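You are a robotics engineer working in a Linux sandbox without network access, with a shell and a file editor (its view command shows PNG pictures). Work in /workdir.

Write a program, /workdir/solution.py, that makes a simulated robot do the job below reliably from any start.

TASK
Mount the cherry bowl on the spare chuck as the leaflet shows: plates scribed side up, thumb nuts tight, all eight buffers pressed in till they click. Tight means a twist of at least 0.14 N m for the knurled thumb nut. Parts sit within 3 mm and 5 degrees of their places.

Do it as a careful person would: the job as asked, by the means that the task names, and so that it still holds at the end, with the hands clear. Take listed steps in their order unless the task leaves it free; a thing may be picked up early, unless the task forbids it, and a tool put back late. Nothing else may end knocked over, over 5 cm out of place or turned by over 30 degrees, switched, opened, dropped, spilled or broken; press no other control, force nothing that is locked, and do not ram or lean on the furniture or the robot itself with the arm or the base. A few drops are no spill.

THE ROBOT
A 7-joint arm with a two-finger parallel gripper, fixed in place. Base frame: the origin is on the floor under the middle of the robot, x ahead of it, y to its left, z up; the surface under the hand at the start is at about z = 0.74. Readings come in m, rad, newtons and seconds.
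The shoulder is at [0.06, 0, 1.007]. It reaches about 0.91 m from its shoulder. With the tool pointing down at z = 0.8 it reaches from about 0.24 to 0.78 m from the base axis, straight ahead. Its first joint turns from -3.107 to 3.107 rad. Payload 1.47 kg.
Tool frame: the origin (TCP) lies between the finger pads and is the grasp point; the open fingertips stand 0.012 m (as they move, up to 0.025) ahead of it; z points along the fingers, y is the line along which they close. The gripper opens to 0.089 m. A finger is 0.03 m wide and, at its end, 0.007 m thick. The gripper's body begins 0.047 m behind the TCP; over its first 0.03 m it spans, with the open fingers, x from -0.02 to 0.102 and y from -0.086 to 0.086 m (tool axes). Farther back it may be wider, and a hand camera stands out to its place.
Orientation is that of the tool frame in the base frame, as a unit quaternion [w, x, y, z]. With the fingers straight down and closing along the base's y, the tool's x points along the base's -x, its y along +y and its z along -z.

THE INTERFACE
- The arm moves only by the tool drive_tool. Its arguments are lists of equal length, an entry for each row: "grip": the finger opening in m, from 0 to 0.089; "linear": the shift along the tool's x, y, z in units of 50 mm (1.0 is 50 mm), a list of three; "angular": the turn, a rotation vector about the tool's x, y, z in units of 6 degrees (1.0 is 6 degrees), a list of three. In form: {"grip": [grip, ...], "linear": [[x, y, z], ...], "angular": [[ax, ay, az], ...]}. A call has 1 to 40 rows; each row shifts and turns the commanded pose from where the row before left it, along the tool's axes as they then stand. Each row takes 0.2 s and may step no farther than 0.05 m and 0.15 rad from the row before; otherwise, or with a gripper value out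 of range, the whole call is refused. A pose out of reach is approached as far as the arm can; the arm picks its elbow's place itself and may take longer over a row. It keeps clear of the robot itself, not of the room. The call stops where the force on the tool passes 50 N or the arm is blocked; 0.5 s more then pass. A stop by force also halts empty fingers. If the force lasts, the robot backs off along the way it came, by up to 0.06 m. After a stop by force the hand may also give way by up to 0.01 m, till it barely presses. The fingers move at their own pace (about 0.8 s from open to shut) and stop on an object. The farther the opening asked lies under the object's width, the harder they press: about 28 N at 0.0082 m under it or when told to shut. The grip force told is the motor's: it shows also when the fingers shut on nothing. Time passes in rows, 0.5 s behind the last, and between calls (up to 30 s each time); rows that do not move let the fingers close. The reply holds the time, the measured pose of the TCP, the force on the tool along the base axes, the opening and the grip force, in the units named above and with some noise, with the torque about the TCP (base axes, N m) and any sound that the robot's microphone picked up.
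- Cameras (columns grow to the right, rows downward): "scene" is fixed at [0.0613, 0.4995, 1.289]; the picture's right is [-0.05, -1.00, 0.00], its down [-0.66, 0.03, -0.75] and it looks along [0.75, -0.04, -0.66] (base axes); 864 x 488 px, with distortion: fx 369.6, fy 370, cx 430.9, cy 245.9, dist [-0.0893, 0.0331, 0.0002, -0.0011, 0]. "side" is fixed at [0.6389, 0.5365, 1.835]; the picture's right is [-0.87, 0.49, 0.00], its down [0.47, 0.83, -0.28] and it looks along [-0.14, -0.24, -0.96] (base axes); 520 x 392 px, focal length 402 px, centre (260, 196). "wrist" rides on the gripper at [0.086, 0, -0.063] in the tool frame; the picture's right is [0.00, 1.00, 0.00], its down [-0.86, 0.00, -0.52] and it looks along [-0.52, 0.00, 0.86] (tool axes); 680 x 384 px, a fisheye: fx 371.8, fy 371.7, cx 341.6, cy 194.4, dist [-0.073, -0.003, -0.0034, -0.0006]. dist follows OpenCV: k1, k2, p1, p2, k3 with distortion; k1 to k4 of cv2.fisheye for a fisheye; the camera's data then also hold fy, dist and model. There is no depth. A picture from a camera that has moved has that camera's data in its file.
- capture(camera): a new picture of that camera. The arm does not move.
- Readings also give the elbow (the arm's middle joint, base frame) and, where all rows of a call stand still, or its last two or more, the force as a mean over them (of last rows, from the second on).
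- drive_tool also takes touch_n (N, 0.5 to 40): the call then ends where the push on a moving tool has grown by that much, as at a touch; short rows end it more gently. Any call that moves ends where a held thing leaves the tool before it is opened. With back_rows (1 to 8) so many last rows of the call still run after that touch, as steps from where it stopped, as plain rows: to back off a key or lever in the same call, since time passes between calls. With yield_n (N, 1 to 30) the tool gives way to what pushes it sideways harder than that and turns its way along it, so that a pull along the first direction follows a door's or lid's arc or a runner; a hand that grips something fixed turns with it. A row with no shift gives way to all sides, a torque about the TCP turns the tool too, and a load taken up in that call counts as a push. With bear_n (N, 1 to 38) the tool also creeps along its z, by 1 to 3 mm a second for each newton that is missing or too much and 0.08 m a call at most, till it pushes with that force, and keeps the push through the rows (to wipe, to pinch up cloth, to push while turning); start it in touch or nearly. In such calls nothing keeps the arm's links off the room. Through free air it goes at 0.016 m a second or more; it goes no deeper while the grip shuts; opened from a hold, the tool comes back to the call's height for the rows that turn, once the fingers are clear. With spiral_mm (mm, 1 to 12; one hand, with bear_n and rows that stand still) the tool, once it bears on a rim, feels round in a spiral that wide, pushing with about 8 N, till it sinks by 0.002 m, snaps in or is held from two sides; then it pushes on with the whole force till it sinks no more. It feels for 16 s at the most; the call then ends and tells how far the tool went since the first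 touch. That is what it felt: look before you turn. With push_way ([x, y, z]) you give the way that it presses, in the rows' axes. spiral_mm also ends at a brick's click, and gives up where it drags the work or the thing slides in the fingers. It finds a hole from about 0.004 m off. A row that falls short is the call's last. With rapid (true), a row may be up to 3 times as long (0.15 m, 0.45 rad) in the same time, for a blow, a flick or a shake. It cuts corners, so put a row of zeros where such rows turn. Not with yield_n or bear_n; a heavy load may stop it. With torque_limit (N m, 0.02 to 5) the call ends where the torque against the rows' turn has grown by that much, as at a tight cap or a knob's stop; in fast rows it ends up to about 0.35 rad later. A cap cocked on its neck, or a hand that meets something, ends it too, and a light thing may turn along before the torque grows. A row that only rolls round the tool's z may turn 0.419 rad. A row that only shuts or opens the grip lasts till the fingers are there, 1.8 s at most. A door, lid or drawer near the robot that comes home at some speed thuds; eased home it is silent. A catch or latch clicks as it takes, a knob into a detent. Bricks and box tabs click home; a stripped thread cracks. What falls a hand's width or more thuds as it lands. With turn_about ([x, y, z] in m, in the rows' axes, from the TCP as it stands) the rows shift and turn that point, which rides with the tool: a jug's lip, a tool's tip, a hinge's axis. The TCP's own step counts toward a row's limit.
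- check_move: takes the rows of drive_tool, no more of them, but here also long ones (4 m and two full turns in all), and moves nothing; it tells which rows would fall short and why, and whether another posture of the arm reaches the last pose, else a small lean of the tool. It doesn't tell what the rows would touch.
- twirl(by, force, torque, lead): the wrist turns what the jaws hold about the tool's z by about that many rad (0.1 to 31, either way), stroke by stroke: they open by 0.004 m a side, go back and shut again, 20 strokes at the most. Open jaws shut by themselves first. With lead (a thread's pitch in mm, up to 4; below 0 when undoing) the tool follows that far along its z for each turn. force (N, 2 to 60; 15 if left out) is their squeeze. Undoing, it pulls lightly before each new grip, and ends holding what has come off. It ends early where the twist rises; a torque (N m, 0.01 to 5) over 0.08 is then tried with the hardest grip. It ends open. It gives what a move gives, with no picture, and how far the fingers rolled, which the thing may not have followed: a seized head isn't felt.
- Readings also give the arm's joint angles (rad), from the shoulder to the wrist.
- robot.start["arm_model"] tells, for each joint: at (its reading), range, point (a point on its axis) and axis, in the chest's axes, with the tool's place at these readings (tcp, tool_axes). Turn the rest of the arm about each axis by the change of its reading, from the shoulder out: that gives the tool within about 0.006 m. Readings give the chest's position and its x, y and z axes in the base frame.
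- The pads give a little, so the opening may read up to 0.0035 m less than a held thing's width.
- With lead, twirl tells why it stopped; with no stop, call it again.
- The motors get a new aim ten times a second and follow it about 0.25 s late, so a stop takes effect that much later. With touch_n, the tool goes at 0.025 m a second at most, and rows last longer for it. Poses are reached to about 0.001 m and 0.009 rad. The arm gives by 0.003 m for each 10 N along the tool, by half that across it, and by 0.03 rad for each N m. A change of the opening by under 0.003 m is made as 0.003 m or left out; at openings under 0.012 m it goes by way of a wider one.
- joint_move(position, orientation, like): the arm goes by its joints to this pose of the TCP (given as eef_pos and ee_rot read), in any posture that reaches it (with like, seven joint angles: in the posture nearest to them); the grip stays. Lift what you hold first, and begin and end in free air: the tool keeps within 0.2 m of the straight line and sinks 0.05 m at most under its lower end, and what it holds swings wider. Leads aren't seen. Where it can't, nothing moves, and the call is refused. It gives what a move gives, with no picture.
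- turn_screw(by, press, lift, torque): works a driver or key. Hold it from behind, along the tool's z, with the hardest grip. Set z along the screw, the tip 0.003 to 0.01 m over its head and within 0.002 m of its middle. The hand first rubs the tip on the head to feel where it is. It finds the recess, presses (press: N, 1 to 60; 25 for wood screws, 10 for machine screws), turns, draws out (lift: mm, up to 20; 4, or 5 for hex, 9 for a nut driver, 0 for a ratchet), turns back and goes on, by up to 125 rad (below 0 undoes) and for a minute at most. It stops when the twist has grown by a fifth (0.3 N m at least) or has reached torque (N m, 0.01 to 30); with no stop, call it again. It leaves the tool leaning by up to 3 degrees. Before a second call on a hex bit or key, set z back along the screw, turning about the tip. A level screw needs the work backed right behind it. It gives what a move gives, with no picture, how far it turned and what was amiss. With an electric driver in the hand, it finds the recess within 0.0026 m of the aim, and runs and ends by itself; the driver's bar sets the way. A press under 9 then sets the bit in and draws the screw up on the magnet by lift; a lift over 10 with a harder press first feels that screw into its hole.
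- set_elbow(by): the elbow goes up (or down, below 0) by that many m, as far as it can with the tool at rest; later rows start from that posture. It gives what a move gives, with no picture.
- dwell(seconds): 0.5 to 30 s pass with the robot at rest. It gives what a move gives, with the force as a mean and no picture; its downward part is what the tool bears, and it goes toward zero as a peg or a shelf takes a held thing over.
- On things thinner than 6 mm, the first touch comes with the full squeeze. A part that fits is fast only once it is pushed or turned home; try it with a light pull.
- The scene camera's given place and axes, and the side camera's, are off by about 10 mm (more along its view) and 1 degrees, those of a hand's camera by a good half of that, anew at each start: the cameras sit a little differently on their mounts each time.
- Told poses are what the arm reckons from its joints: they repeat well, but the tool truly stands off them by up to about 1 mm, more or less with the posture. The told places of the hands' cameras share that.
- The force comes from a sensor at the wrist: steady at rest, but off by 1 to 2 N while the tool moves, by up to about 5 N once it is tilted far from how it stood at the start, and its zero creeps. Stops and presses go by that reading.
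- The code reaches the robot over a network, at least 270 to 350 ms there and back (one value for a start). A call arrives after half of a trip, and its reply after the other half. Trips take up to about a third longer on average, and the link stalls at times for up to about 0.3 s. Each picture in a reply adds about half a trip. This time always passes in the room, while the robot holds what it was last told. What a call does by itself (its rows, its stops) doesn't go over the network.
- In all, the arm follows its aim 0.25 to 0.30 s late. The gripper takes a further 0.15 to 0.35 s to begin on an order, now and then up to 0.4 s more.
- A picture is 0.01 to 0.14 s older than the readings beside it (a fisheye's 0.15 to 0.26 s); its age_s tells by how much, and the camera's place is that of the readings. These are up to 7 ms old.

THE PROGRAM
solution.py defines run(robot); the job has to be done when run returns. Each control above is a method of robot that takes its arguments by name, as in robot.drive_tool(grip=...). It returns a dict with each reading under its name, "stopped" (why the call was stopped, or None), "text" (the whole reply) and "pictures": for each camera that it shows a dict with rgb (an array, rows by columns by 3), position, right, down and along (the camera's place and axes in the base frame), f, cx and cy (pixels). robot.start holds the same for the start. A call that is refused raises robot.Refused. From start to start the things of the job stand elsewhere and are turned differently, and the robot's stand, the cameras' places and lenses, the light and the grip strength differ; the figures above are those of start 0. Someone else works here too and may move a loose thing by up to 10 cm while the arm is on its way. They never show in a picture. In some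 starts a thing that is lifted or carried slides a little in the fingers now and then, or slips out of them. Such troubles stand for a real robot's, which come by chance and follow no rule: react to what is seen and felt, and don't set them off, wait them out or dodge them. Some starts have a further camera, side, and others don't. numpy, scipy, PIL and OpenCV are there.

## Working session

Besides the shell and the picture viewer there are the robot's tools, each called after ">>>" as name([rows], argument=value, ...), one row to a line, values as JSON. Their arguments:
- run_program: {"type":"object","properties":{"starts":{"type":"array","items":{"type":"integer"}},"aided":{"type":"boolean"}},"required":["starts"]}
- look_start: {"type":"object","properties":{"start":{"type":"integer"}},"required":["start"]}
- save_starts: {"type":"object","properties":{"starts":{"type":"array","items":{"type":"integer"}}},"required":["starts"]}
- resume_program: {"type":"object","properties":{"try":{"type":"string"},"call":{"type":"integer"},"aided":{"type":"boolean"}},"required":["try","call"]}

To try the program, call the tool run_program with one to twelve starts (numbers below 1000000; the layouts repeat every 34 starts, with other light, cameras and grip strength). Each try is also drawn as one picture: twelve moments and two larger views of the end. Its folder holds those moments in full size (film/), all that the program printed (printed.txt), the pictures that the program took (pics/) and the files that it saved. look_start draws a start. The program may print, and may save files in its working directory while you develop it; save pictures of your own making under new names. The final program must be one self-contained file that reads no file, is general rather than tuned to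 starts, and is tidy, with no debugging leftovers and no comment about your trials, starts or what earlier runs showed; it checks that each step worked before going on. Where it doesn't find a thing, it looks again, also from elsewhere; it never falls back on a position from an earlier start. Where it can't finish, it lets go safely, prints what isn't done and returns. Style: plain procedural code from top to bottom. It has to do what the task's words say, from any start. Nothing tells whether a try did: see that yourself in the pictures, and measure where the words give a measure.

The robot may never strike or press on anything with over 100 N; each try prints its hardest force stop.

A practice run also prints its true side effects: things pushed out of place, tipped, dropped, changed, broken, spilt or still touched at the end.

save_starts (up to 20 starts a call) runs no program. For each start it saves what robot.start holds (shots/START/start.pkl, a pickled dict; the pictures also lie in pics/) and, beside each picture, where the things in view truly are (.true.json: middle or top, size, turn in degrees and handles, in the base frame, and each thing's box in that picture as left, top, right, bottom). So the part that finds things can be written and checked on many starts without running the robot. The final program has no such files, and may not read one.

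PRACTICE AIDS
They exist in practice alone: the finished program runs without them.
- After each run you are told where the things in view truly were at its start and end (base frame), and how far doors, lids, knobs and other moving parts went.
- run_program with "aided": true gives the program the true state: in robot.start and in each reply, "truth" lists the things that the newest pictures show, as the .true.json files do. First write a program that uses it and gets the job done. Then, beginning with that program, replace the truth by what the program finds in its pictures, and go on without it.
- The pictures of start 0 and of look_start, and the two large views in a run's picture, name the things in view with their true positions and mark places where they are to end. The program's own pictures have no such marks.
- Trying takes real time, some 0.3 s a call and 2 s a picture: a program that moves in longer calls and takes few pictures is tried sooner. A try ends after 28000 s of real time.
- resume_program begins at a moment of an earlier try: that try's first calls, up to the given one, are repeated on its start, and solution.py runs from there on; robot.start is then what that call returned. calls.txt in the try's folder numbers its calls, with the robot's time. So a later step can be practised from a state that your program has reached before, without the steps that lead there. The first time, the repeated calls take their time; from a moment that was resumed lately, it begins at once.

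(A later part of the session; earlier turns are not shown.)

```bash
cd /workdir && cat parts/10_base.py parts/15_parts.py parts/20_arm.py parts/25_clear.py
```

```text
"""Mounts the cherry bowl on the spare chuck: plates, thumb nuts, buffers, plug, bowl."""
import cv2
import numpy as np
from scipy.optimize import least_squares
from scipy.spatial.transform import Rotation

MM = 0.001
DEG = np.pi / 180
UP = np.array([0.0, 0.0, 1.0])
BENCH = 0.74
OPEN = 0.089

state = {}


class Failed(Exception):
    """A step cannot be done."""


class Setback(Exception):
    """Something went amiss that another try may put right."""


# ---------------------------------------------------------------- poses

def pose(place=(0, 0, 0), turn=(0, 0, 0)):
    T = np.eye(4)
    T[:3, :3] = Rotation.from_rotvec(turn).as_matrix()
    T[:3, 3] = place
    return T


def flat(x, y, z, yaw=0.0):
    return pose((x, y, z), (0, 0, yaw))


def hand(place, yaw, tilt=0.0):
    """Tool pose with the camera's side toward yaw; a tilt above 0 lifts that side."""
    return flat(*place, yaw) @ pose(turn=(0, -tilt, 0)) @ pose(turn=(np.pi, 0, 0))


def moved(T, shift):
    T = T.copy()
    T[:3, 3] += shift
    return T


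def apply(T, points):
    """Points given in the frame T, or in each of many frames, in the frame that T is given in."""
    return np.asarray(points) @ T[..., :3, :3].swapaxes(-1, -2) + (T[:3, 3] if T.ndim == 2 else T[:, None, :3, 3])


def inverse(T):
    return np.linalg.inv(T)


def turn_of(T):
    return Rotation.from_matrix(T[:3, :3]).as_rotvec()


def yaw_of(T):
    return np.arctan2(T[1, 0], T[0, 0])


def way(yaw):
    return np.array([np.cos(yaw), np.sin(yaw), 0.0])


def wrap(angle, period=2 * np.pi):
    return (angle + period / 2) % period - period / 2


def apart(a, b):
    return float(np.hypot(a[0] - b[0], a[1] - b[1]))


def between(A, B, share):
    T = A @ pose(turn=share * turn_of(inverse(A) @ B))
    T[:3, 3] = A[:3, 3] + share * (B[:3, 3] - A[:3, 3])
    return T


def grid(xs, ys, zs):
    return np.stack(np.meshgrid(xs, ys, zs), -1).reshape(-1, 3).astype(float)


def rings(profile, count):
    """Points on circles round the z axis, given by their radii and heights."""
    return np.array([r * way(a) + z * UP for r, z in profile for a in np.arange(count) * 2 * np.pi / count])


# ---------------------------------------------------------------- the parts' measures
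# Frames, z up as mounted. Chuck: on its axis, level with the jaws' tops. Plate: under the middle of
# its arcs, x toward the outer arc. Buffer: at its shoulder. Leaflet: at its foot, x toward its back.
# The others: under their middles.

JAW_HEIGHT = 0.066
PLATE_INNER, PLATE_OUTER, PLATE_THICK = 0.028, 0.084, 0.012
STUD_RADIUS, DOWEL_RADIUS, BUFFER_RADIUS = 0.04, 0.06, 0.074
STUD_HEIGHT, PIN_LENGTH, BORE_FLOOR = 0.021, 0.009, -0.022
LEAFLET_LEAN, LEAFLET_HALF, LEAFLET_LENGTH = 32 * DEG, 0.217, 0.3
RACK_SIZE = (0.045, 0.095, 0.018)
COUNTS = {"plate": 4, "nut": 4, "buffer": 8, "plug": 1, "bowl": 1}
SIZES = {"plate": 0.035, "nut": 0.015, "buffer": 0.012, "plug": 0.02, "bowl": 0.06}
WIDTHS = {"plate": 0.0604, "nut": 0.022, "buffer": 0.018, "plug": 0.028, "bowl": 0.044}
COLOURS = {"plate": "pale", "nut": "brass", "buffer": "orange", "plug": "wood", "bowl": "cherry"}
TINTS = {"plate": (0.3, 0), "nut": (0.2, -0.7), "buffer": (1.3, -0.4), "plug": (0.5, -0.33), "bowl": (0.75, -0.3)}
LOOKALIKES = {"plate": ("chuck",), "nut": ("plug",), "buffer": ("bowl",), "plug": ("rack", "nut", "bowl"), "bowl": ()}
LEAST_SCORE = {"plate": 0.55, "nut": 0.48, "buffer": 0.45, "plug": 0.42, "bowl": 0.35}

# Degrees between a part's axis and the vertical when it lies ready to be taken to its seat.
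READY = {"plate": 0, "nut": 0, "buffer": 90, "plug": 0, "bowl": 0}
FLIP = pose((0, 0, PLATE_THICK), (np.pi, 0, 0))

# Radius and height of the rings that make up each round part's outside.
PROFILES = {
    "nut": [(0.008, 0), (0.0108, 0.0055), (0.0108, 0.014)],
    "buffer": [(0.009, 0), (0.009, 0.017), (0.0065, 0.022)],
    "plug": [(0.009, 0), (0.014, 0.0145), (0.014, 0.0697)],
    "bowl": [(0.064, 0)] + [(0.064 * np.cos(a), 0.0025 + 0.0495 * np.sin(a)) for a in np.arange(0, 71, 10) * DEG],
}


def drum(radius, low, high, at=(0, 0)):
    return "drum", pose((at[0], at[1], (low + high) / 2)), (radius, radius, (high - low) / 2)


SOLIDS = {
    "plate": [("sector", *drum(PLATE_OUTER, 0, PLATE_THICK)[1:])],
    "nut": [drum(0.011, 0.004, 0.014), drum(0.008, 0, 0.004)],
    "buffer": [drum(0.009, 0, 0.022), drum(0.003, -PIN_LENGTH, 0)],
    "plug": [drum(0.014, 0.014, 0.07), drum(0.01, 0, 0.014)],
    "bowl": [drum(0.064, 0, 0.024), drum(0.057, 0, 0.035), drum(0.047, 0, 0.043), drum(0.036, 0, 0.047),
             drum(0.022, 0, 0.058)],
    "chuck": [drum(0.06, -JAW_HEIGHT, -0.057), drum(0.048, -JAW_HEIGHT, -0.006),
              ("box", pose((0, 0, -0.003)), (0.07, 0.016, 0.003)), ("box", pose((0, 0, -0.003)), (0.016, 0.07, 0.003))]
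             + [drum(0.003, 0, STUD_HEIGHT, STUD_RADIUS * way(k * np.pi / 2)) for k in range(4)],
    "rack": [("box", pose((0, 0, 0.009)), (RACK_SIZE[0], RACK_SIZE[1], 0.009))],
    "leaflet": [("box", pose(turn=(0, LEAFLET_LEAN, 0)) @ pose((0.08, 0, LEAFLET_LENGTH / 2)),
                 (0.082, LEAFLET_HALF + 0.002, LEAFLET_LENGTH / 2 + 0.003))],
    "column": [drum(0.09, 0, 0.34)],
}


# ---------------------------------------------------------------- the arm's kinematics

def arm_frames(q):
    """Joint points, joint axes and tool poses for rows of joint angles."""
    model = state["model"]
    R = np.tile(np.eye(3), (len(q), 1, 1))
    t = np.tile(model["chest"], (len(q), 1))
    points, axes = [], []
    for k in range(7):
        points.append(R @ model["point"][k] + t)
        axes.append(R @ model["axis"][k])
        R = R @ Rotation.from_rotvec(np.outer(q[:, k] - model["at"][k], model["axis"][k])).as_matrix()
        t = points[k] - R @ model["point"][k]
    T = np.tile(np.eye(4), (len(q), 1, 1))
    T[:, :3, :3] = R @ model["tool_axes"].T
    T[:, :3, 3] = R @ model["tcp"] + t
    return np.stack(points, 1), np.stack(axes, 1), T


def bearing(place):
    shoulder = state["model"]["point"][0]
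    return np.arctan2(place[..., 1] - shoulder[1], place[..., 0] - shoulder[0])


def postures(goals):
    """Elbow-up joint angles for tool poses, and how much room the joints have there (below 0: none)."""
    goals = np.asarray(goals)
    q = np.tile([0.0, 0.3, 0.0, 1.8, 0.0, 1.1, 0.0], (len(goals), 1))
    q[:, 0] = bearing(goals[:, :3, 3])
    weight = np.array([1, 1, 0.3, 1, 1, 1, 0])
    for _ in range(40):
        points, axes, T = arm_frames(q)
        z, z_goal = T[:, :3, 2], goals[:, :3, 2]
        miss = np.hstack([goals[:, :3, 3] - T[:, :3, 3], 0.3 * (z_goal - z)])
        J = np.concatenate([np.cross(axes, T[:, None, :3, 3] - points), 0.3 * np.cross(axes, z[:, None])], 2)
        J = J * weight[:, None]
        pull = np.linalg.solve(J.transpose(0, 2, 1) @ J + 2e-4 * np.eye(6), miss[..., None])
        step = (J @ pull)[..., 0] * weight
        q += step / np.maximum(1, np.abs(step).max(1, keepdims=True) / 0.25)
        q[:, 3] = np.minimum(q[:, 3], 3.1)
    x_goal = goals[:, :3, 0]
    q[:, 6] = np.arctan2((x_goal * T[:, :3, 1]).sum(1), (x_goal * T[:, :3, 0]).sum(1))
    stretch = np.linalg.norm(points[:, 5] - points[:, 1], axis=1)
    room = np.min([2.9 - np.abs(q[:, 6]), 2.2 - np.abs(q[:, 4]), 3.0 - q[:, 3], q[:, 5] - 0.12,
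                   2.6 - q[:, 5], 10 * (0.6465 - stretch)], 0)
    return q, np.where(np.linalg.norm(miss, axis=1) < 1 * MM, room, -1.0)


# ---------------------------------------------------------------- clearance

def solids(thing):
    """A thing's simple solids: shape, pose and half sizes."""
    return [(shape, thing["T"] @ T, half) for shape, T, half in SOLIDS[thing["kind"]]]


def obstacles(*ignored):
    """The solids of all things but the held one and the ignored ones."""
    return [solid for thing in state["things"] if not among(thing, (state["held"], *ignored)) for solid in solids(thing)]


def distances(points, obstacle_list, filled=True):
    """Signed distance from each point to the nearest solid, 0.1 m at the most. With filled, the room under
    a level solid counts as taken, so that the way up from a free point is free too."""
    nearest = np.full(len(points), 0.1)
    squares = (points ** 2).sum(1)
    for shape, T, half in obstacle_list:
        middle = T[:3, 3]
        near = np.flatnonzero(squares - 2 * points @ middle + middle @ middle < (np.linalg.norm(half) + 0.1) ** 2)
        local = (points[near] - middle) @ T[:3, :3]
        over = np.abs(local) - half
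        if filled and T[2, 2] > 0.99:
            over[:, 2] = local[:, 2] - half[2]
        if shape != "box":
            radius = np.hypot(local[:, 0], local[:, 1])
            over[:, 0], over[:, 1] = radius - half[0], -1
            if shape == "sector":
                over[:, 1] = np.maximum(PLATE_INNER - radius, (np.abs(local[:, 1]) - local[:, 0]) / np.sqrt(2))
        away = np.linalg.norm(np.maximum(over, 0), axis=1) + np.minimum(over.max(1), 0)
        nearest[near] = np.minimum(nearest[near], away)
    return nearest


def finger_points(gap):
    tip, inner = tip_reach(gap), gap / 2
    swing_out = np.arcsin((inner - 0.009) / 0.055) + 28.4 * DEG
    elbow = np.array([0.035 + 0.056 * np.sin(swing_out), 0.056 * np.cos(swing_out) - 0.091])
    linkage = np.vstack([np.linspace([inner + 0.026, tip - 0.05], elbow, 5), np.linspace(elbow, [0.045, -0.095], 4)[1:3]])
    across = np.linspace(-0.016, 0.016, 7)
    one = np.vstack([grid(across, inner + np.array([0, 0.007]), tip - np.array([0, 0.005, 0.01, 0.02, 0.03, 0.04])),
                     grid([-0.009, 0, 0.009], [inner + 0.014], tip - np.array([0.012, 0.024, 0.034])),
                     grid(across[::2], [inner + 0.018], [tip - 0.043]),
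                     [(x, y, z) for x in (-0.008, 0.008) for y, z in linkage]])
    return np.vstack([one, one * [1, -1, 1]])


def body_points():
    palm = [grid(np.linspace(-x, x, 4), np.linspace(-y, y, 7), [z])
            for x, y, z in ((0.022, 0.048, -0.047), (0.026, 0.051, -0.067), (0.031, 0.051, -0.09),
                            (0.035, 0.048, -0.115), (0.038, 0.043, -0.14))]
    camera = [grid([x], [-0.02, 0, 0.02], [z]) for x, z in ((0.096, -0.056), (0.076, -0.068), (0.104, -0.07),
              (0.112, -0.085), (0.09, -0.1), (0.07, -0.105), (0.055, -0.115))]
    wrist = rings([(0.044, -0.165), (0.047, -0.2), (0.056, -0.235), (0.056, -0.27)], 10)
    return np.vstack(palm + camera + [grid([-0.056, -0.043], [-0.02, 0, 0.02], [-0.078, -0.1, -0.12]), wrist])


def hand_points(gap, load=True):
    """Points on the hand and, with load, on what it holds, in the tool frame."""
    points = [finger_points(gap), body_points()]
    if load and state["held"]:
        points.append(apply(state["held"]["in_hand"], outline_points(state["held"]["kind"])))
    return np.vstack(points)


def outline_points(kind):
    """Points on the upper and lower edges of a part's solids, in its own frame."""
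    points = []
    for shape, T, half in SOLIDS[kind]:
        angles = np.linspace(-45, 45, 13) * DEG if shape == "sector" else np.arange(16) * np.pi / 8
        for radius in (PLATE_INNER, 0.055, half[0]) if shape == "sector" else half[:1]:
            points += [T[:3, 3] + radius * way(a) + z * UP for a in angles for z in (-half[2], half[2])]
    return np.array(points)


def arm_clearance(q, obstacle_list):
    """Least distance from the forearm to the bench and the solids, for rows of joint angles."""
    points, axes, _ = arm_frames(q)
    balls = np.stack([points[:, 5] - d * axes[:, 4] for d in (0, 0.05, 0.1, 0.15)], 1)
    room = np.minimum(distances(balls.reshape(-1, 3), obstacle_list).reshape(len(q), -1), balls[..., 2] - BENCH)
    return (room - [0.065, 0.055, 0.05, 0.05]).min(1)


def clearance(poses, points, obstacle_list, filled=True):
    """Least distance from the points to the solids, for each pose of the points' frame."""
    return distances(apply(poses, points).reshape(-1, 3), obstacle_list, filled).reshape(len(poses), -1).min(1)


def lowest(T, points):
    """Height above the bench of the lowest of the points, for a pose of their frame or for each of many."""
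    return apply(T, points)[..., 2].min(-1) - BENCH


def lifted(T, height, points):
    """The pose raised till none of its points is under this height above the bench."""
    return moved(T, max(0, height - lowest(T, points)) * UP)
```

```bash
cd /workdir && cat parts/30_cam.py parts/35_fit.py parts/40_move.py
```

```text
# ---------------------------------------------------------------- the wrist camera

def camera_pose(view, mount=None):
    return view["tool"] @ (state["mount"] if mount is None else mount)


def project(view, points, mount=None):
    """Pixels of points given in the base frame."""
    camera = camera_pose(view, mount)
    X = (points - camera[:3, 3]) @ camera[:3, :3]
    radius = np.hypot(X[..., 0], X[..., 1]) + 1e-12
    angle = np.minimum(np.arctan2(radius, X[..., 2]), 1.4)
    scale = angle * np.polyval([*view["dist"][::-1], 1], angle ** 2) / radius
    return np.stack([view["f"] * X[..., 0] * scale + view["cx"], view["fy"] * X[..., 1] * scale + view["cy"]], -1)


def rays(view, pixels, mount=None):
    """Unit directions, in the base frame, of the sight lines through pixels."""
    xy = (np.asarray(pixels, float) - [view["cx"], view["cy"]]) / [view["f"], view["fy"]]
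    bent = np.linalg.norm(xy, axis=-1, keepdims=True) + 1e-12
    angle = bent
    for _ in range(12):
        angle = bent / np.polyval([*view["dist"][::-1], 1], np.minimum(angle, 1.4) ** 2)
    return np.concatenate([xy / bent * np.sin(angle), np.cos(angle)], -1) @ camera_pose(view, mount)[:3, :3].T


def on_level(view, pixels, z):
    """Where the sight lines through pixels meet the height z."""
    eye, ray = camera_pose(view)[:3, 3], rays(view, pixels)
    return eye + ray * (z - eye[2]) / np.minimum(ray[..., 2:], -0.05)


def sample(image, pixels):
    pixels = np.asarray(pixels, np.float32)
    rows = pixels.reshape(-1, 1, 2) if pixels.ndim == 2 else pixels
    values = cv2.remap(image, rows, None, cv2.INTER_LINEAR)
    return values.reshape(pixels.shape[:-1] + image.shape[2:])


def make_view(picture, tool, gap):
    """A picture with its maps. For telling colours apart: light (log brightness), red and blue (log ratios
    to green), all 0 on the bench. For finding edges: r, g, warm, yellow, brassy. Free: where no
    finger is."""
    view = {key: picture[key] for key in ("rgb", "f", "fy", "cx", "cy", "dist")}
    view["tool"] = tool
    rgb = picture["rgb"].astype(np.float32)
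    log = np.log(cv2.GaussianBlur(rgb, (0, 0), 0.7) + 6)
    red, blue = log[..., 0] - log[..., 1], log[..., 2] - log[..., 1]
    bench = (red < -0.27) & (blue > -0.15) & (rgb[..., 1] > 50)
    if bench.sum() > 5000:
        state["bench_colour"] = [np.median(m[bench]) for m in (red, blue, log.mean(2))]
    red0, blue0, light0 = state.get("bench_colour", (-0.4, 0.03, 4.8))
    r, g, b = cv2.split(cv2.GaussianBlur(rgb, (0, 0), 0.7) / np.float32(np.exp(light0)))
    view.update(red=red - red0, blue=blue - blue0, light=log.mean(2) - light0, r=r, g=g, warm=r - g,
                yellow=(r + g) / 2 - b, brassy=blue0 - blue)
    free = np.ones(red.shape, np.uint8)
    for side in (-1, 1):
        finger = grid([-0.019, 0.019], side * (gap / 2 + np.array([0, 0.013])), [-0.04, tip_reach(gap) + 0.002])
        knuckle = grid([-0.019, 0.019], side * (gap / 2 + np.array([0, 0.04])), [-0.04, tip_reach(gap) - 0.04])
        for box in (finger, knuckle):
            cv2.fillConvexPoly(free, cv2.convexHull(project(view, apply(tool, box)).astype(np.int32)), 0)
    rows, columns = np.indices(red.shape)
    free[np.hypot(columns - view["cx"], rows - view["cy"]) > 335] = 0
    free[[0, -1]] = free[:, [0, -1]] = 0
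    view["free"] = free.astype(np.float32)
    return view


def tip_reach(gap):
    """How far the fingertips stand ahead of the TCP at this opening."""
    return np.sqrt(0.055 ** 2 - (gap / 2 - 0.009) ** 2) - 0.0298


def plan_view(view, T, half, step):
    """Pixels of a square patch in the plane of T; rows run along its y, columns along its x."""
    line = np.arange(-half, half + step / 2, step)
    x, y = np.meshgrid(line, line)
    return project(view, apply(T, np.stack([x, y, 0 * x], -1)))


# ---------------------------------------------------------------- fitting outlines to pictures
# An outline is three arrays: points, the edge's direction at each, and the way to its brighter side.

def circle(x, y, z, radius, brighter_outside, start=0.0, end=2 * np.pi, count=20):
    angles = start + (np.arange(count) + 0.5) / count * (end - start)
    out = np.stack([np.cos(angles), np.sin(angles), 0 * angles], 1)
    return np.stack([[x, y, z] + radius * out, np.cross(UP, out), out if brighter_outside else -out])


def line(a, b, brighter, count=10):
    a, b = np.array(a, float), np.array(b, float)
    points = a + np.outer((np.arange(count) + 0.5) / count, b - a)
    return np.stack([points, np.tile((b - a) / np.linalg.norm(b - a), (count, 1)), np.tile(brighter, (count, 1))])


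def placed(T, outline):
    return np.stack([apply(T, outline[0]), outline[1] @ T[:3, :3].T, outline[2] @ T[:3, :3].T])


def silhouette(view, T, profile, count=48):
    """The outline, in its own frame, of a round part as the camera sees it; brighter inside."""
    points = rings(profile, 48)
    sight = apply(T, points) - camera_pose(view)[:3, 3]
    across = np.linalg.svd(sight.mean(0)[None])[2]
    image = sight @ across[1:].T / np.abs(sight @ across[:1].T)
    order = cv2.convexHull((1000 * image).astype(np.float32), returnPoints=False)[:, 0]
    order = np.append(order, order[0])
    length = np.append(0, np.cumsum(np.linalg.norm(np.diff(image[order], axis=0), axis=1)))
    spaced = np.stack([np.interp(np.arange(count) / count * length[-1], length, c) for c in points[order].T], 1)
    along = np.roll(spaced, -1, 0) - np.roll(spaced, 1, 0)
    inward = spaced.mean(0) - spaced
    return np.stack([spaced] + [v / np.linalg.norm(v, axis=1, keepdims=True) for v in (along, inward)])


def chuck_outline(view, T):
    """The jaws against what lies under them: lower edges on the sides that face the camera, else upper ones."""
    edges = []
    for k in range(4):
        jaw = flat(0, 0, 0, k * np.pi / 2)
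        eye = apply(inverse(T @ jaw), camera_pose(view)[:3, 3])
        for a, b, out, count in (((0.07, -0.014), (0.07, 0.014), (1, 0, 0), 8),
                                 ((0.018, -0.013), (0.018, 0.013), (-1, 0, 0), 6),
                                 ((0.022, 0.016), (0.068, 0.016), (0, 1, 0), 12),
                                 ((0.022, -0.016), (0.068, -0.016), (0, -1, 0), 12)):
            z = -0.0063 if np.dot(eye[:2] - a, out[:2]) > 0 else 0
            edges.append(placed(jaw, line((*a, z), (*b, z), out, count)))
    return np.concatenate(edges, 1)


def plate_holes():
    """The holes' middles on a plate's top: for the stud, the dowel and the two buffers."""
    return np.array([STUD_RADIUS * way(0), DOWEL_RADIUS * way(0), BUFFER_RADIUS * way(22.5 * DEG),
                     BUFFER_RADIUS * way(-22.5 * DEG)]) + PLATE_THICK * UP


def plate_outline():
    edges = [circle(0, 0, PLATE_THICK, PLATE_OUTER + 0.0002, False, -43 * DEG, 43 * DEG, 24),
             circle(0, 0, PLATE_THICK, PLATE_INNER - 0.0002, True, -38 * DEG, 38 * DEG, 8)]
    for side in (-45 * DEG, 45 * DEG):
        start = 0.0009 * way(-side) + PLATE_THICK * UP
        edges.append(line(start + 0.03 * way(side), start + 0.08 * way(side), way(-side)))
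    return np.concatenate(edges + [circle(*hole, 0.0035, True, count=16) for hole in plate_holes()], 1)


def rack_outline():
    corners = np.array([(1, 1, 1), (-1, 1, 1), (-1, -1, 1), (1, -1, 1)]) * RACK_SIZE
    edges = [line(a, b, -(a + b) * [1, 1, 0]) for a, b in zip(corners, np.roll(corners, 1, 0))]
    holes = grid([-0.025, 0.025], [-0.075, -0.025, 0.025, 0.075], RACK_SIZE[2:])
    return np.concatenate(edges + [circle(*hole, 0.004, True, count=6) for hole in holes], 1)


def part_outline(kind, view, T):
    """A part's outline in its own frame, and the map that shows it best."""
    if kind == "plate":
        return plate_outline(), "r"
    if kind == "nut" and state["held"]:
        return silhouette(view, T, PROFILES[kind]), "brassy"
    if kind == "nut":
        return np.concatenate([circle(0, 0, 0.014, 0.01068, False, count=24), circle(0, 0, 0.014, 0.003, True)], 1), "yellow"
    if kind == "rack":
        return rack_outline(), "r"
    return silhouette(view, T, PROFILES[kind]), "warm"


def find_edges(view, outline, image, reach, least, mount=None):
    """For each point of an outline: the pixel of the nearest strong edge, its normal, and whether there is one."""
    pixels = project(view, outline[0], mount)
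    along = project(view, outline[0] + 1e-4 * outline[1], mount) - pixels
    normal = along[:, ::-1] * [1, -1] / (np.linalg.norm(along, axis=1, keepdims=True) + 1e-12)
    normal *= np.sign((normal * (project(view, outline[0] + 1e-4 * outline[2], mount) - pixels)).sum(1))[:, None]
    offsets = np.arange(-reach - 1.5, reach + 1.51, 0.5)
    profile = sample(image, pixels[:, None] + offsets[:, None] * normal[:, None])
    slope, offsets = profile[:, 4:] - profile[:, :-4], offsets[2:-2]
    peak = (slope * np.exp(-0.5 * (offsets / reach) ** 2))[:, 1:-1].argmax(1) + 1
    rows = np.arange(len(peak))
    for _ in range(2):
        peak = np.clip(peak + np.argmax([slope[rows, peak + k] for k in (-1, 0, 1)], 0) - 1, 1, len(offsets) - 2)
    before, top, after = (slope[rows, peak + k] for k in (-1, 0, 1))
    shift = offsets[peak] + 0.25 * np.clip((after - before) / np.maximum(2 * top - before - after, 1e-6), -1, 1)
    found = pixels + shift[:, None] * normal
    in_sight = sample(view["free"], found) > 0.99
    return found, normal, in_sight & (top > least) & (top >= before) & (top >= after), in_sight


def fit(views, model, guess, spread, channel, reaches=(6, 3, 2), least=0.08):
    """Fits model(values, view) -> (outline, mount) to the views. Returns the values, and the share of
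    the outline in sight that an edge confirms."""
    values, guess, spread = np.array(guess, float), np.array(guess, float), np.array(spread, float)
    for reach in reaches:
        edges = []
        for view in views:
            outline, mount = model(values, view)
            edges.append(find_edges(view, outline, view[channel], reach, least, mount))

        def misses(x):
            parts = []
            for view, (found, normal, good, _) in zip(views, edges):
                outline, mount = model(x, view)
                parts.append(((project(view, outline[0], mount) - found) * normal).sum(1)[good])
            return np.concatenate(parts)

        def errors(x):
            return np.append(reach / 5 * np.arcsinh(misses(x) / (reach / 5)), 0.5 * (x - guess) / spread)

        values = least_squares(errors, values, x_scale=spread, max_nfev=15).x
    in_sight = sum(edge[3].sum() for edge in edges)
    total = sum(len(edge[3]) for edge in edges)
    return values, (np.abs(misses(values)) < 0.8).sum() / max(in_sight, 0.4 * total)


def fit_part(view, kind, T, spread, reaches=(6, 3, 2), frame=np.eye(4)):
    """Refines a part's pose; returns it with a score. Spread tells how far it may be off along and about
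    the axes of frame."""
    axes = frame[:3, :3]

    def shifted(x):
        return moved(pose(turn=axes @ x[3:]) @ moved(T, -T[:3, 3]), T[:3, 3] + axes @ x[:3])

    outline, channel = part_outline(kind, view, T)
    x, score = fit([view], lambda x, _: (placed(shifted(x), outline), None), np.zeros(6),
                   np.maximum(spread, 1e-6), channel, reaches)
    return shifted(x), score


def fit_resting(view, kind, T, reaches):
    """Refines the pose of a part that rests on something level."""
    return fit_part(view, kind, T, (0.004, 0.004, 0, 0, 0, 0.1 if kind in ("plate", "buffer", "rack") else 0), reaches)


# ---------------------------------------------------------------- moving

def read_pose(reading):
    return pose(reading["eef_pos"], Rotation.from_quat(np.roll(reading["ee_rot"], -1)).as_rotvec())


def tool():
    return read_pose(state["now"])


def drive(robot, poses, grip=None, step=0.04, rest=2, **options):
    """Takes the tool through the poses, then lets it rest for some rows. Returns why it was stopped, or None."""
    if grip is not None:
        state["grip"] = float(grip)
    rows, last = [], tool()
    for goal in poses:
        change = inverse(last) @ goal
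        count = int(np.ceil(max(np.linalg.norm(change[:3, 3]) / step, np.linalg.norm(turn_of(change)) / 0.14, 1e-9)))
        stages = [between(last, goal, k / count) for k in range(count + 1)]
        rows += [inverse(a) @ b for a, b in zip(stages, stages[1:])]
        last = goal
    rows += [np.eye(4)] * rest
    for part in np.array_split(rows, -(-len(rows) // 40)):
        state["now"] = robot.drive_tool(grip=[state["grip"]] * len(part),
                                        linear=[(row[:3, 3] / 0.05).tolist() for row in part],
                                        angular=[(turn_of(row) / (6 * DEG)).tolist() for row in part], **options)
        state["clicks"] += "heard: snap" in state["now"]["text"]
        if state["held"] and not holding():
            raise Setback("the %s slipped out of the fingers" % state["held"]["kind"])
        if state["now"]["stopped"] or "out of reach" in state["now"]["text"]:
            return state["now"]["stopped"] or "out of reach"
    return None


def holding():
    now = state["now"]
    return now["finger_gap"] > 0.005 and now["gripper_force"] > 8 and "left the tool" not in now["text"]


def miss(goal):
    """How far the tool is from a pose, a turn counted at a lever of 50 mm."""
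    change = inverse(tool()) @ goal
    return max(np.linalg.norm(change[:3, 3]), 0.05 * np.linalg.norm(turn_of(change)))


def route(goal, bulge, height, spacing, points, solid_list):
    """Poses from above the tool to above a goal, as a move by the joints would go but for a bulge sideways.
    Each is lifted to a height and clear of the solids. None if they cannot be."""
    q_from, q_to = postures([tool(), goal])[0]
    q_from[6] += 2 * np.pi * round((state["now"]["joint angles"][6] - q_from[6]) / (2 * np.pi))
    sweep = np.abs((q_to - q_from) * [0.6, 0.6, 0.1, 0.5, 0.2, 0.25, 0.13]).max() + 2.5 * np.linalg.norm(bulge)
    shares = np.linspace(0, 1, int(sweep / spacing) + 2)
    poses = arm_frames(q_from + np.outer(shares, q_to - q_from))[2]
    poses[0], poses[-1] = tool(), goal
    poses[:, :3, 3] += np.outer(4 * shares * (1 - shares), bulge)
    rises = height - lowest(poses, points)
    poses[:, 2, 3] += rises if state["held"] else np.maximum(rises, 0)
    poses[[0, -1], 2, 3] = np.maximum(poses[[0, -1], 2, 3], [tool()[2, 3], goal[2, 3]])
    left = np.arange(len(poses))
    for _ in range(40):
        lack = 0.01 - clearance(poses[left], points, solid_list)
        left = left[lack > 0]
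        if not len(left):
            levels = np.pad(poses[:, 2, 3], 1, "edge")
            poses[:, 2, 3] = np.max([levels[:-2], levels[1:-1], levels[2:]], 0)
            return poses
        poses[left, 2, 3] += np.maximum(lack[lack > 0], 0.004)
    return None


def route_cost(poses, solid_list):
    """Grows with a route's length, with the poses that the arm may not reach, and with how far a held part
    would fall and what it would fall on."""
    q, room = postures(poses)
    if arm_clearance(q, solid_list).min() < 0.008 or np.abs(np.diff(q[1:], axis=0)).max(initial=0) > 1.5:
        return np.inf
    costs = 0.02 + 3 * (room < 0) + np.maximum(poses[:, 2, 3] - BENCH - 0.25, 0)
    if state["held"]:
        load = poses @ state["held"]["in_hand"]
        outline = outline_points(state["held"]["kind"])
        under = apply(load, outline.mean(0, keepdims=True))[:, 0] * [1, 1, 0] + BENCH * UP
        crowded = distances(under, solid_list) < 1.5 * SIZES[state["held"]["kind"]]
        costs += lowest(load, outline) + 0.05 * crowded + 3 * ~on_bench(under)
    return costs.sum()


def travel(robot, goal, grip=None):
    """Goes to a pose in free air, over or round what stands in the way. A part is carried low and slowly."""
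    points, solid_list = hand_points(max(state["now"]["finger_gap"], grip or 0)), obstacles()
    height, spacing = (0.02, 0.018) if state["held"] else (0.085, 0.035)
    best, least = None, np.inf
    for bulge in np.vstack([np.zeros(3), rings([(0.07, 0), (0.15, 0)], 8), rings([(0.1, 0.15)], 4)]):
        poses = route(goal, bulge, height, spacing, points, solid_list)
        cost = np.inf if poses is None else route_cost(poses, solid_list)
        if cost < least:
            best, least = poses, cost
        if least < 2 and not state["held"]:
            break
    if best is None:
        raise Setback("there was no clear way for the arm")
    LOG("route", len(best), least)
    stopped = drive(robot, [*best, goal], grip, step=1.5 * spacing, rest=3)
    if stopped in (None, "out of reach") and 2 * MM < miss(goal) < 0.03:
        stopped = drive(robot, [goal], rest=3)
    if miss(goal) > 4 * MM:
        raise Setback("the arm did not get to its goal (%s)" % stopped)


def raise_elbow(robot):
    """Brings an elbow that has drifted sideways back up, if there is room for that here."""
    now, solid_list, points = state["now"], obstacles(), hand_points(OPEN)
    q = np.linspace(now["joint angles"], postures([tool()])[0][0], 15)
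    poses = arm_frames(q)[2]
    if (abs(q[0, 2] - q[-1, 2]) > 0.35 and lowest(poses, points).min() > 0.05
            and min(clearance(poses, points, solid_list).min(), arm_clearance(q, solid_list).min()) > 0.025):
        state["now"] = robot.joint_move(position=list(now["eef_pos"]), orientation=list(now["ee_rot"]), like=q[-1].tolist())


def rate(paths, points, margin, solid_list):
    """A cost for each path of tool poses, from the joints' room and the clearance of the arm and of the hand's
    points; infinite where one of them is lacking, or where the way up from its last pose is not free."""
    paths = np.array(paths)
    costs = np.zeros(len(paths))
    for k in range(paths.shape[1]):
        left = np.flatnonzero(costs < np.inf)
        if len(left):
            poses = paths[left, k]
            q, room = postures(poses)
            clear = np.minimum(clearance(poses, points, solid_list, k == paths.shape[1] - 1), arm_clearance(q, solid_list) - 0.01)
            effort = np.abs(q - state["now"]["joint angles"]) @ [0.05, 0, 0, 0, 0.05, 0, 0.05]
            cost = effort + 2 * np.maximum(0.3 - room, 0) + 200 * np.maximum(margin + 5 * MM - clear, 0)
            possible = (room > 0) & (clear > margin) & (lowest(poses, points) > 0)
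            costs[left] = np.maximum(costs[left], np.where(possible, cost, np.inf))
    return costs


def snap(robot):
    picture = robot.capture(camera="wrist")["pictures"]["wrist"]
    return make_view(picture, tool(), state["now"]["finger_gap"])


def look_at(robot, target, distance, yaw=None, tilts=(30, 15, 45, 0), ignored=None):
    """A picture of a point, from a side where nothing hides it (near yaw, if that is given); None if it is out
    of reach. The camera looks straight down when the hand's tilt is 30 degrees."""
    hiding = obstacles(ignored)
    points, paths, costs = hand_points(OPEN), [], []
    for choice, tilt in enumerate(tilts):
        for turn in np.arange(0, 360, 15) * DEG:
            T = hand((0, 0, 0), turn + (yaw or 0), tilt * DEG)
            eye = T @ state["mount"]
            sight = target - np.outer(np.linspace(0.02, distance, 25), eye[:3, 2])
            paths.append([lifted(moved(T, sight[-1] - eye[:3, 3]), 0.085, points)])
            hidden = np.clip(1.5 - distances(sight, hiding, False).min() / 0.01, 0, 2)
            costs.append(0.1 * choice + 3 * hidden + (0 if yaw is None else 2 * abs(wrap(turn))))
    costs = costs + rate(paths, points, 0.015, obstacles())
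    if costs.min() == np.inf:
        return None
    travel(robot, paths[costs.argmin()][0], OPEN)
    raise_elbow(robot)
    return snap(robot)
```

```bash
cd /workdir && cat parts/50_find.py parts/55_locate.py
```

```text
# ---------------------------------------------------------------- finding things in a picture

def colours(view, pixels=None):
    """Masks of the colours that tell the things apart, of the whole picture or at the given pixels."""
    free, red, blue, light = (view[key] if pixels is None else sample(view[key], pixels)
                              for key in ("free", "red", "blue", "light"))
    grey = (red > 0.2) & (red < 0.55) & (np.abs(blue) < 0.2)
    masks = {"bench": (red < 0.17) & (blue > -0.15), "grey": grey, "dark": grey & (light < -0.05),
             "pale": grey & (light > -0.2), "orange": red > 0.95, "brass": (blue < -0.55) & (red < 0.85),
             "cherry": (red > 0.66) & (red < 0.98) & (blue < -0.15) & (blue > -0.52),
             "wood": (red > 0.4) & (red < 0.72) & (blue < -0.22) & (blue > -0.6), "seen": free > 0.99}
    return {name: (mask & masks["seen"]).astype(np.float32) for name, mask in masks.items()}


def share(image, mask):
    """The image's mean under the mask, for each place of the mask."""
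    return cv2.filter2D(image, -1, (mask / mask.sum()).astype(np.float32), borderType=cv2.BORDER_CONSTANT)


def patch(half, step, yaw=0.0):
    """Coordinates, along and across yaw, of the cells of a square mask."""
    x, y = np.meshgrid(*2 * [np.arange(-round(half / step), round(half / step) + 1) * step])
    return x * np.cos(yaw) + y * np.sin(yaw), y * np.cos(yaw) - x * np.sin(yaw)


def level_map(view, height, step, half=0.4):
    """The picture's colours laid out on a level above the bench, and the place of each cell."""
    middle = on_level(view, [view["cx"], view["cy"]], BENCH + height)
    x, y = patch(half, step)
    places = middle + np.stack([x, y, 0 * x], -1)
    return colours(view, project(view, places)), places


def peaks(scores, yaws, places, least, spacing, most):
    """The best (score, pose) pairs from one score map for each yaw."""
    best, which, found = np.max(scores, 0), np.argmax(scores, 0), []
    while len(found) < most and best.max() > least:
        at = np.unravel_index(best.argmax(), best.shape)
        found.append((best[at], flat(*places[at], yaws[which[at]])))
        best[np.linalg.norm(places - places[at], axis=2) < spacing] = -9
    return found


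def spot_chuck(view):
    """Score and rough pose of what looks most like the chuck's dark cross of jaws."""
    maps, places = level_map(view, JAW_HEIGHT, 2 * MM)
    r = np.hypot(*patch(0.09, 2 * MM))
    around = np.minimum(share(maps["bench"], (r > 0.072) & (r < 0.09)), 0.6) + share(maps["grey"], r < 0.04)
    yaws, scores = np.arange(0, 90, 5) * DEG, []
    for yaw in yaws:
        across, along = np.sort(np.abs(patch(0.09, 2 * MM, yaw)), 0)
        jaws = (along > 0.019) & (along < 0.066) & (across < 0.014)
        gaps = ((across > 0.018) & (r < 0.07)) | ((along > 0.072) & (r < 0.085))
        scores.append(around + share(maps["dark"], jaws) - share(maps["dark"], gaps))
    return peaks(scores, yaws, places, -9, 0.1, 1)[0]


def guess_plates(view):
    maps, places = level_map(view, PLATE_THICK, 2.5 * MM)
    yaws, scores = np.arange(0, 360, 8) * DEG, []
    for yaw in yaws:
        x, y = patch(0.072, 2.5 * MM, yaw)
        r = np.hypot(x + 0.055, y)
        outside = np.max([r - PLATE_OUTER, PLATE_INNER - r, (np.abs(y) - x - 0.055) / np.sqrt(2)], 0)
        scores.append(share(maps["pale"], outside < 0) - share(maps["pale"], (outside > 0.002) & (outside < 0.012)))
    return [T @ pose((-0.055, 0, -PLATE_THICK)) for _, T in peaks(scores, yaws, places, 0.42, 0.04, 8)]


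def guess_round(view, colour, height, radius, least, most):
    """Discs of one colour, on a level above the bench, with little of that colour round them."""
    maps, places = level_map(view, height, radius / 9)
    r = np.hypot(*patch(1.5 * radius, radius / 9)) / radius
    score = share(maps[colour], r < 0.9) - 0.7 * share(maps[colour], (r > 1.15) & (r < 1.5))
    return [moved(T, -height * UP) for _, T in peaks([score], [0], places, least, 1.6 * radius, most)]


def lying(place, yaw):
    """Pose of a buffer on its side, with its rubber's middle over place and its top toward yaw."""
    return flat(place[0], place[1], BENCH + 0.009, yaw) @ pose((-0.011, 0, 0), (0, np.pi / 2, 0))


def guess_buffers(view):
    """Orange patches, each explained by the lying buffer whose rubber and pin cover it best."""
    masks = colours(view)
    orange = masks["orange"].copy()
    steel = masks["seen"] - np.maximum(masks["bench"], masks["orange"]) - masks["wood"] / 2
    rubber = rings(PROFILES["buffer"], 12)
    pin = grid([-0.002, 0.002], [-0.002, 0.002], [-0.0085, -0.001])
    found = []
    for guess in guess_round(view, "orange", 0.009, 0.0105, 0.3, 14):
        middle = project(view, guess[:3, 3] + 0.009 * UP)
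        size = int(0.036 * view["f"] / np.linalg.norm(guess[:3, 3] - camera_pose(view)[:3, 3]))
        corner = np.round(middle) - size
        window = [cv2.getRectSubPix(m, (2 * size + 1,) * 2, np.round(middle).tolist()) for m in (orange, steel)]
        best = (0.35, None)
        for yaw in np.arange(0, 360, 10) * DEG:
            T = lying(guess[:3, 3], yaw)
            body, tip = (covered(project(view, apply(T, points)) - corner, window[0].shape) for points in (rubber, pin))
            rim = cv2.dilate(body, np.ones((size // 12 * 2 + 3,) * 2)) - body
            bare = tip * (1 - body)
            score = share(window[0], body) - 0.6 * share(window[0], rim)
            if bare.any():
                score += 0.3 * bare.sum() / tip.sum() * (share(window[1], bare) - 0.4)
            score[np.hypot(*patch(size, 1)) > size / 4.5] = 0
            _, top, _, at = cv2.minMaxLoc(score)
            if top > best[0]:
                best = (top, lying(on_level(view, middle + at - size, BENCH + 0.009), yaw))
        if best[1] is not None:
            found.append(best[1])
            orange *= 1 - covered(project(view, apply(best[1], rubber)), orange.shape)
    return found


def covered(pixels, shape):
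    """Mask of the pixels' convex hull."""
    return cv2.fillConvexPoly(np.zeros(shape, np.float32), cv2.convexHull(np.int32(np.round(pixels * 16))), 1, shift=4)


def guesses(view, kind):
    if kind == "plate":
        return guess_plates(view)
    if kind == "buffer":
        return guess_buffers(view)
    return guess_round(view, *{"nut": ("brass", 0.013, 0.011, 0.35, 8), "plug": ("dark", 0.07, 0.014, 0.6, 4),
                               "bowl": ("cherry", 0.015, 0.062, 0.5, 2)}[kind])


def middle_of(thing):
    return apply(thing["T"], {"plate": (0.055, 0, 0.006), "nut": (0, 0, 0.007), "buffer": (0, 0, 0.011),
                              "plug": (0, 0, 0.055), "bowl": (0, 0, 0.05)}[thing["kind"]])


# ---------------------------------------------------------------- finding a part in any pose

def backdrop(view, solid_list):
    """For every third pixel, where its sight line meets the bench or comes close to one of the solids."""
    ray = rays(view, np.stack(np.indices(view["free"].shape)[::-1, 1::3, 1::3], -1))
    shape, ray = ray.shape, ray.reshape(-1, 3)
    points, going = camera_pose(view)[:3, 3] + 0.05 * ray, np.flatnonzero(ray[:, 2] < -0.1)
    for _ in range(25):
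        steps = np.minimum(distances(points[going], solid_list, False) - 0.002, (BENCH - points[going, 2]) / ray[going, 2])
        points[going] += steps[:, None] * ray[going]
        going = going[steps > 0.0005]
    return points.reshape(shape)


def strays(view, kind):
    """Rough places of the patches in a part's colour that no known thing accounts for."""
    hits = backdrop(view, obstacles())
    alike = [solid for thing in every(kind, "leaflet", "column", *LOOKALIKES[kind]) for solid in solids(thing)]
    odd = distances(hits.reshape(-1, 3), alike, False).reshape(hits.shape[:2]) > 0.005
    patches = (colours(view)[COLOURS[kind]][1::3, 1::3] > 0) & odd & (hits[..., 2] < BENCH + 0.13)
    count, labels, _, middles = cv2.connectedComponentsWithStats(np.uint8(patches))
    areas = (3 * np.linalg.norm(hits - camera_pose(view)[:3, 3], axis=2) / view["f"]) ** 2
    places = []
    for label in range(1, count):
        own = labels == label
        place = on_level(view, 3 * middles[label] + 1, np.median(hits[own, 2]) + 0.01)
        if 0.6 < areas[own].sum() / SIZES[kind] ** 2 and np.ptp(hits[own], axis=0).max() < 7 * SIZES[kind] and on_bench(place):
            places.append(place)
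    return places


def evidence(view, kind, solid_list):
    """A map that is high on a part's colour and low off it; less so where known things are behind or before it."""
    masks = colours(view)
    trust = np.where(backdrop(view, solid_list)[..., 2] < BENCH + 0.001, 1, 0.5).astype(np.float32)
    red, blue = TINTS[kind]
    tint = np.clip((red * view["red"] + blue * view["blue"]) / (red ** 2 + blue ** 2), 0, 1)
    if kind == "plate":
        tint *= masks["pale"]
    return (tint - 0.5) * masks["seen"] * cv2.resize(trust, tint.shape[::-1])


def contrast(view, image, points, reach):
    """For each set of points, how much higher the image is just inside their silhouette than just outside."""
    pixels = project(view, points)
    corners = np.take_along_axis(pixels, (pixels @ rings([(1, 0)], 24)[:, :2].T).argmax(1)[..., None], 1)
    sides = np.roll(corners, -1, 1) - corners
    lengths = np.linalg.norm(sides, axis=2)
    out = reach * sides[..., ::-1] * [1, -1] / (lengths[..., None] + 1e-9)
    steps = sum(sample(image, corners + at * sides - out) - sample(image, corners + at * sides + out)
                for at in (0.17, 0.5, 0.83))
    return (steps * lengths).sum(1) / lengths.sum(1) / 3


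def likeliest(views, maps, kind, place, lean, solid_list, count=120):
    """Score and pose of the part near a place, by random search: resting on the bench with its axis so many
    degrees off the vertical, or, with lean None, in any pose in which it touches something."""
    shell = outline_points(kind) if kind == "plate" else rings(PROFILES[kind], 16)
    middle, size, random = shell.mean(0), SIZES[kind], np.random.default_rng(0)
    free = np.array([lean is None, lean is None, True])

    def frames(turns, places):
        poses = np.tile(np.eye(4), (count, 1, 1))
        poses[:, :3, :3] = turns
        poses[:, :3, 3] = places - turns @ middle
        poses[:, 2, 3] -= lowest(poses, shell) * (lean is not None)
        return poses

    def judge(poses, images, reach):
        gap = np.minimum(clearance(poses, np.vstack([shell, (shell + middle) / 2]), solid_list, False), lowest(poses, shell))
        seen = [contrast(view, image, apply(poses, shell), reach) for view, image in zip(views, images)]
        return np.mean(seen, 0) - 25 * np.maximum(np.abs(gap) - 0.002, 0)

    turns = Rotation.from_rotvec(random.uniform(-np.pi, np.pi, (count, 3)) * free).as_matrix()
    turns = turns @ pose(turn=(0, (lean or 0) * DEG, 0))[:3, :3]
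    places = place + random.normal(0, 0.008 + 0.4 * size, (count, 3))
    for scale in np.geomspace(1, 0.08, 9):
        reach = max(2, 750 * size * scale)
        images = [cv2.GaussianBlur(image, (0, 0), reach / 1.5) for image in maps]
        scores = judge(frames(turns, places), images, reach)
        for _ in range(12 if lean is None else 5):
            steps = scale * random.normal(size=(2, count, 3)) * random.uniform(0.1, 1, (2, count, 1))
            new_turns, new_places = Rotation.from_rotvec(0.7 * steps[0] * free).as_matrix() @ turns, places + 0.4 * size * steps[1]
            new_scores = judge(frames(new_turns, new_places), images, reach)
            better = new_scores > scores
            turns[better], places[better], scores[better] = new_turns[better], new_places[better], new_scores[better]
        order = np.argsort(-scores)
        order[-count // 4:] = order[:count // 4]
        turns, places, scores = turns[order], places[order], scores[order]
    return scores[0], frames(turns, places)[0]


def scribed(views, T):
    """Whether the upper face of a plate shows the scribed arcs."""
    polar = np.array([[r * way(a) + PLATE_THICK * UP for a in np.arange(-38, 39, 2) * DEG]
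                      for r in np.arange(0.031, 0.0815, 0.0005)])
    depths = []
    for view in views:
        pixels = project(view, apply(T, polar))
        light, free = sample(view["light"], pixels), sample(view["free"], pixels)
        dips = np.minimum(light[:-6], light[6:]) - light[3:-3]
        depths.append(np.sort(np.median(dips * (free[3:-3] > 0.99), 1))[-6:].mean())
    LOG("arcs", np.array(depths))
    return max(depths) > 0.04


def exact_plate(views, T):
    """Pose and lean of a plate, from a rough pose that may have the wrong face up."""
    top = T if T[2, 2] > 0 else T @ FLIP
    x, _ = fit(views, lambda x, _: (placed(top @ pose(x[:3], x[3:]), plate_outline()), None), np.zeros(6),
               (0.003, 0.003, 0.003, 0.05, 0.05, 0.05), "r", (8, 5, 3, 2))
    top = top @ pose(x[:3], x[3:])
    level = apply(top, outline_points("plate"))[:, 2].max() < BENCH + PLATE_THICK + 0.003
    if level:
        top = flat(*top[:2, 3], BENCH, yaw_of(top))
    T, lean = (top, 0) if scribed(views, top) else (top @ FLIP, 180)
    return T, lean if level else None


def pose_in(views, kind, place, solid_list):
    """Score, pose and lean of a part that the views show near a place. A part is hardly ever out of level
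    unless something props it up."""
    maps = [evidence(view, kind, solid_list) for view in views]
    near = [solid for solid in solid_list if distances(place[None], [solid], False)[0] < 0.1]
    free_score, free = likeliest(views, maps, kind, place, None, near)
    if kind == "plate":
        return (free_score, *exact_plate(views, free))
    rests = [(*likeliest(views, maps, kind, place, lean, near), lean) for lean in (0, 90, 180)]
    best = max(rests, key=lambda rest: rest[0])
    propped = clearance(free[None], outline_points(kind), near, False)[0] < 0.004
    LOG("poses", kind, [(lean, round(float(score), 3)) for score, _, lean in rests], round(float(free_score), 3), propped)
    if free_score > best[0] + (0.06 if propped else 0.2):
        return free_score, free, None
    if kind == "nut" and best[2] != 90:
        LOG("tops", [fit_resting(view, kind, rests[0][1], (3, 2))[1] for view in views])
        return rests[0] if np.mean([fit_resting(view, kind, rests[0][1], (3, 2))[1] for view in views]) > 0.75 else rests[2]
    return best
```

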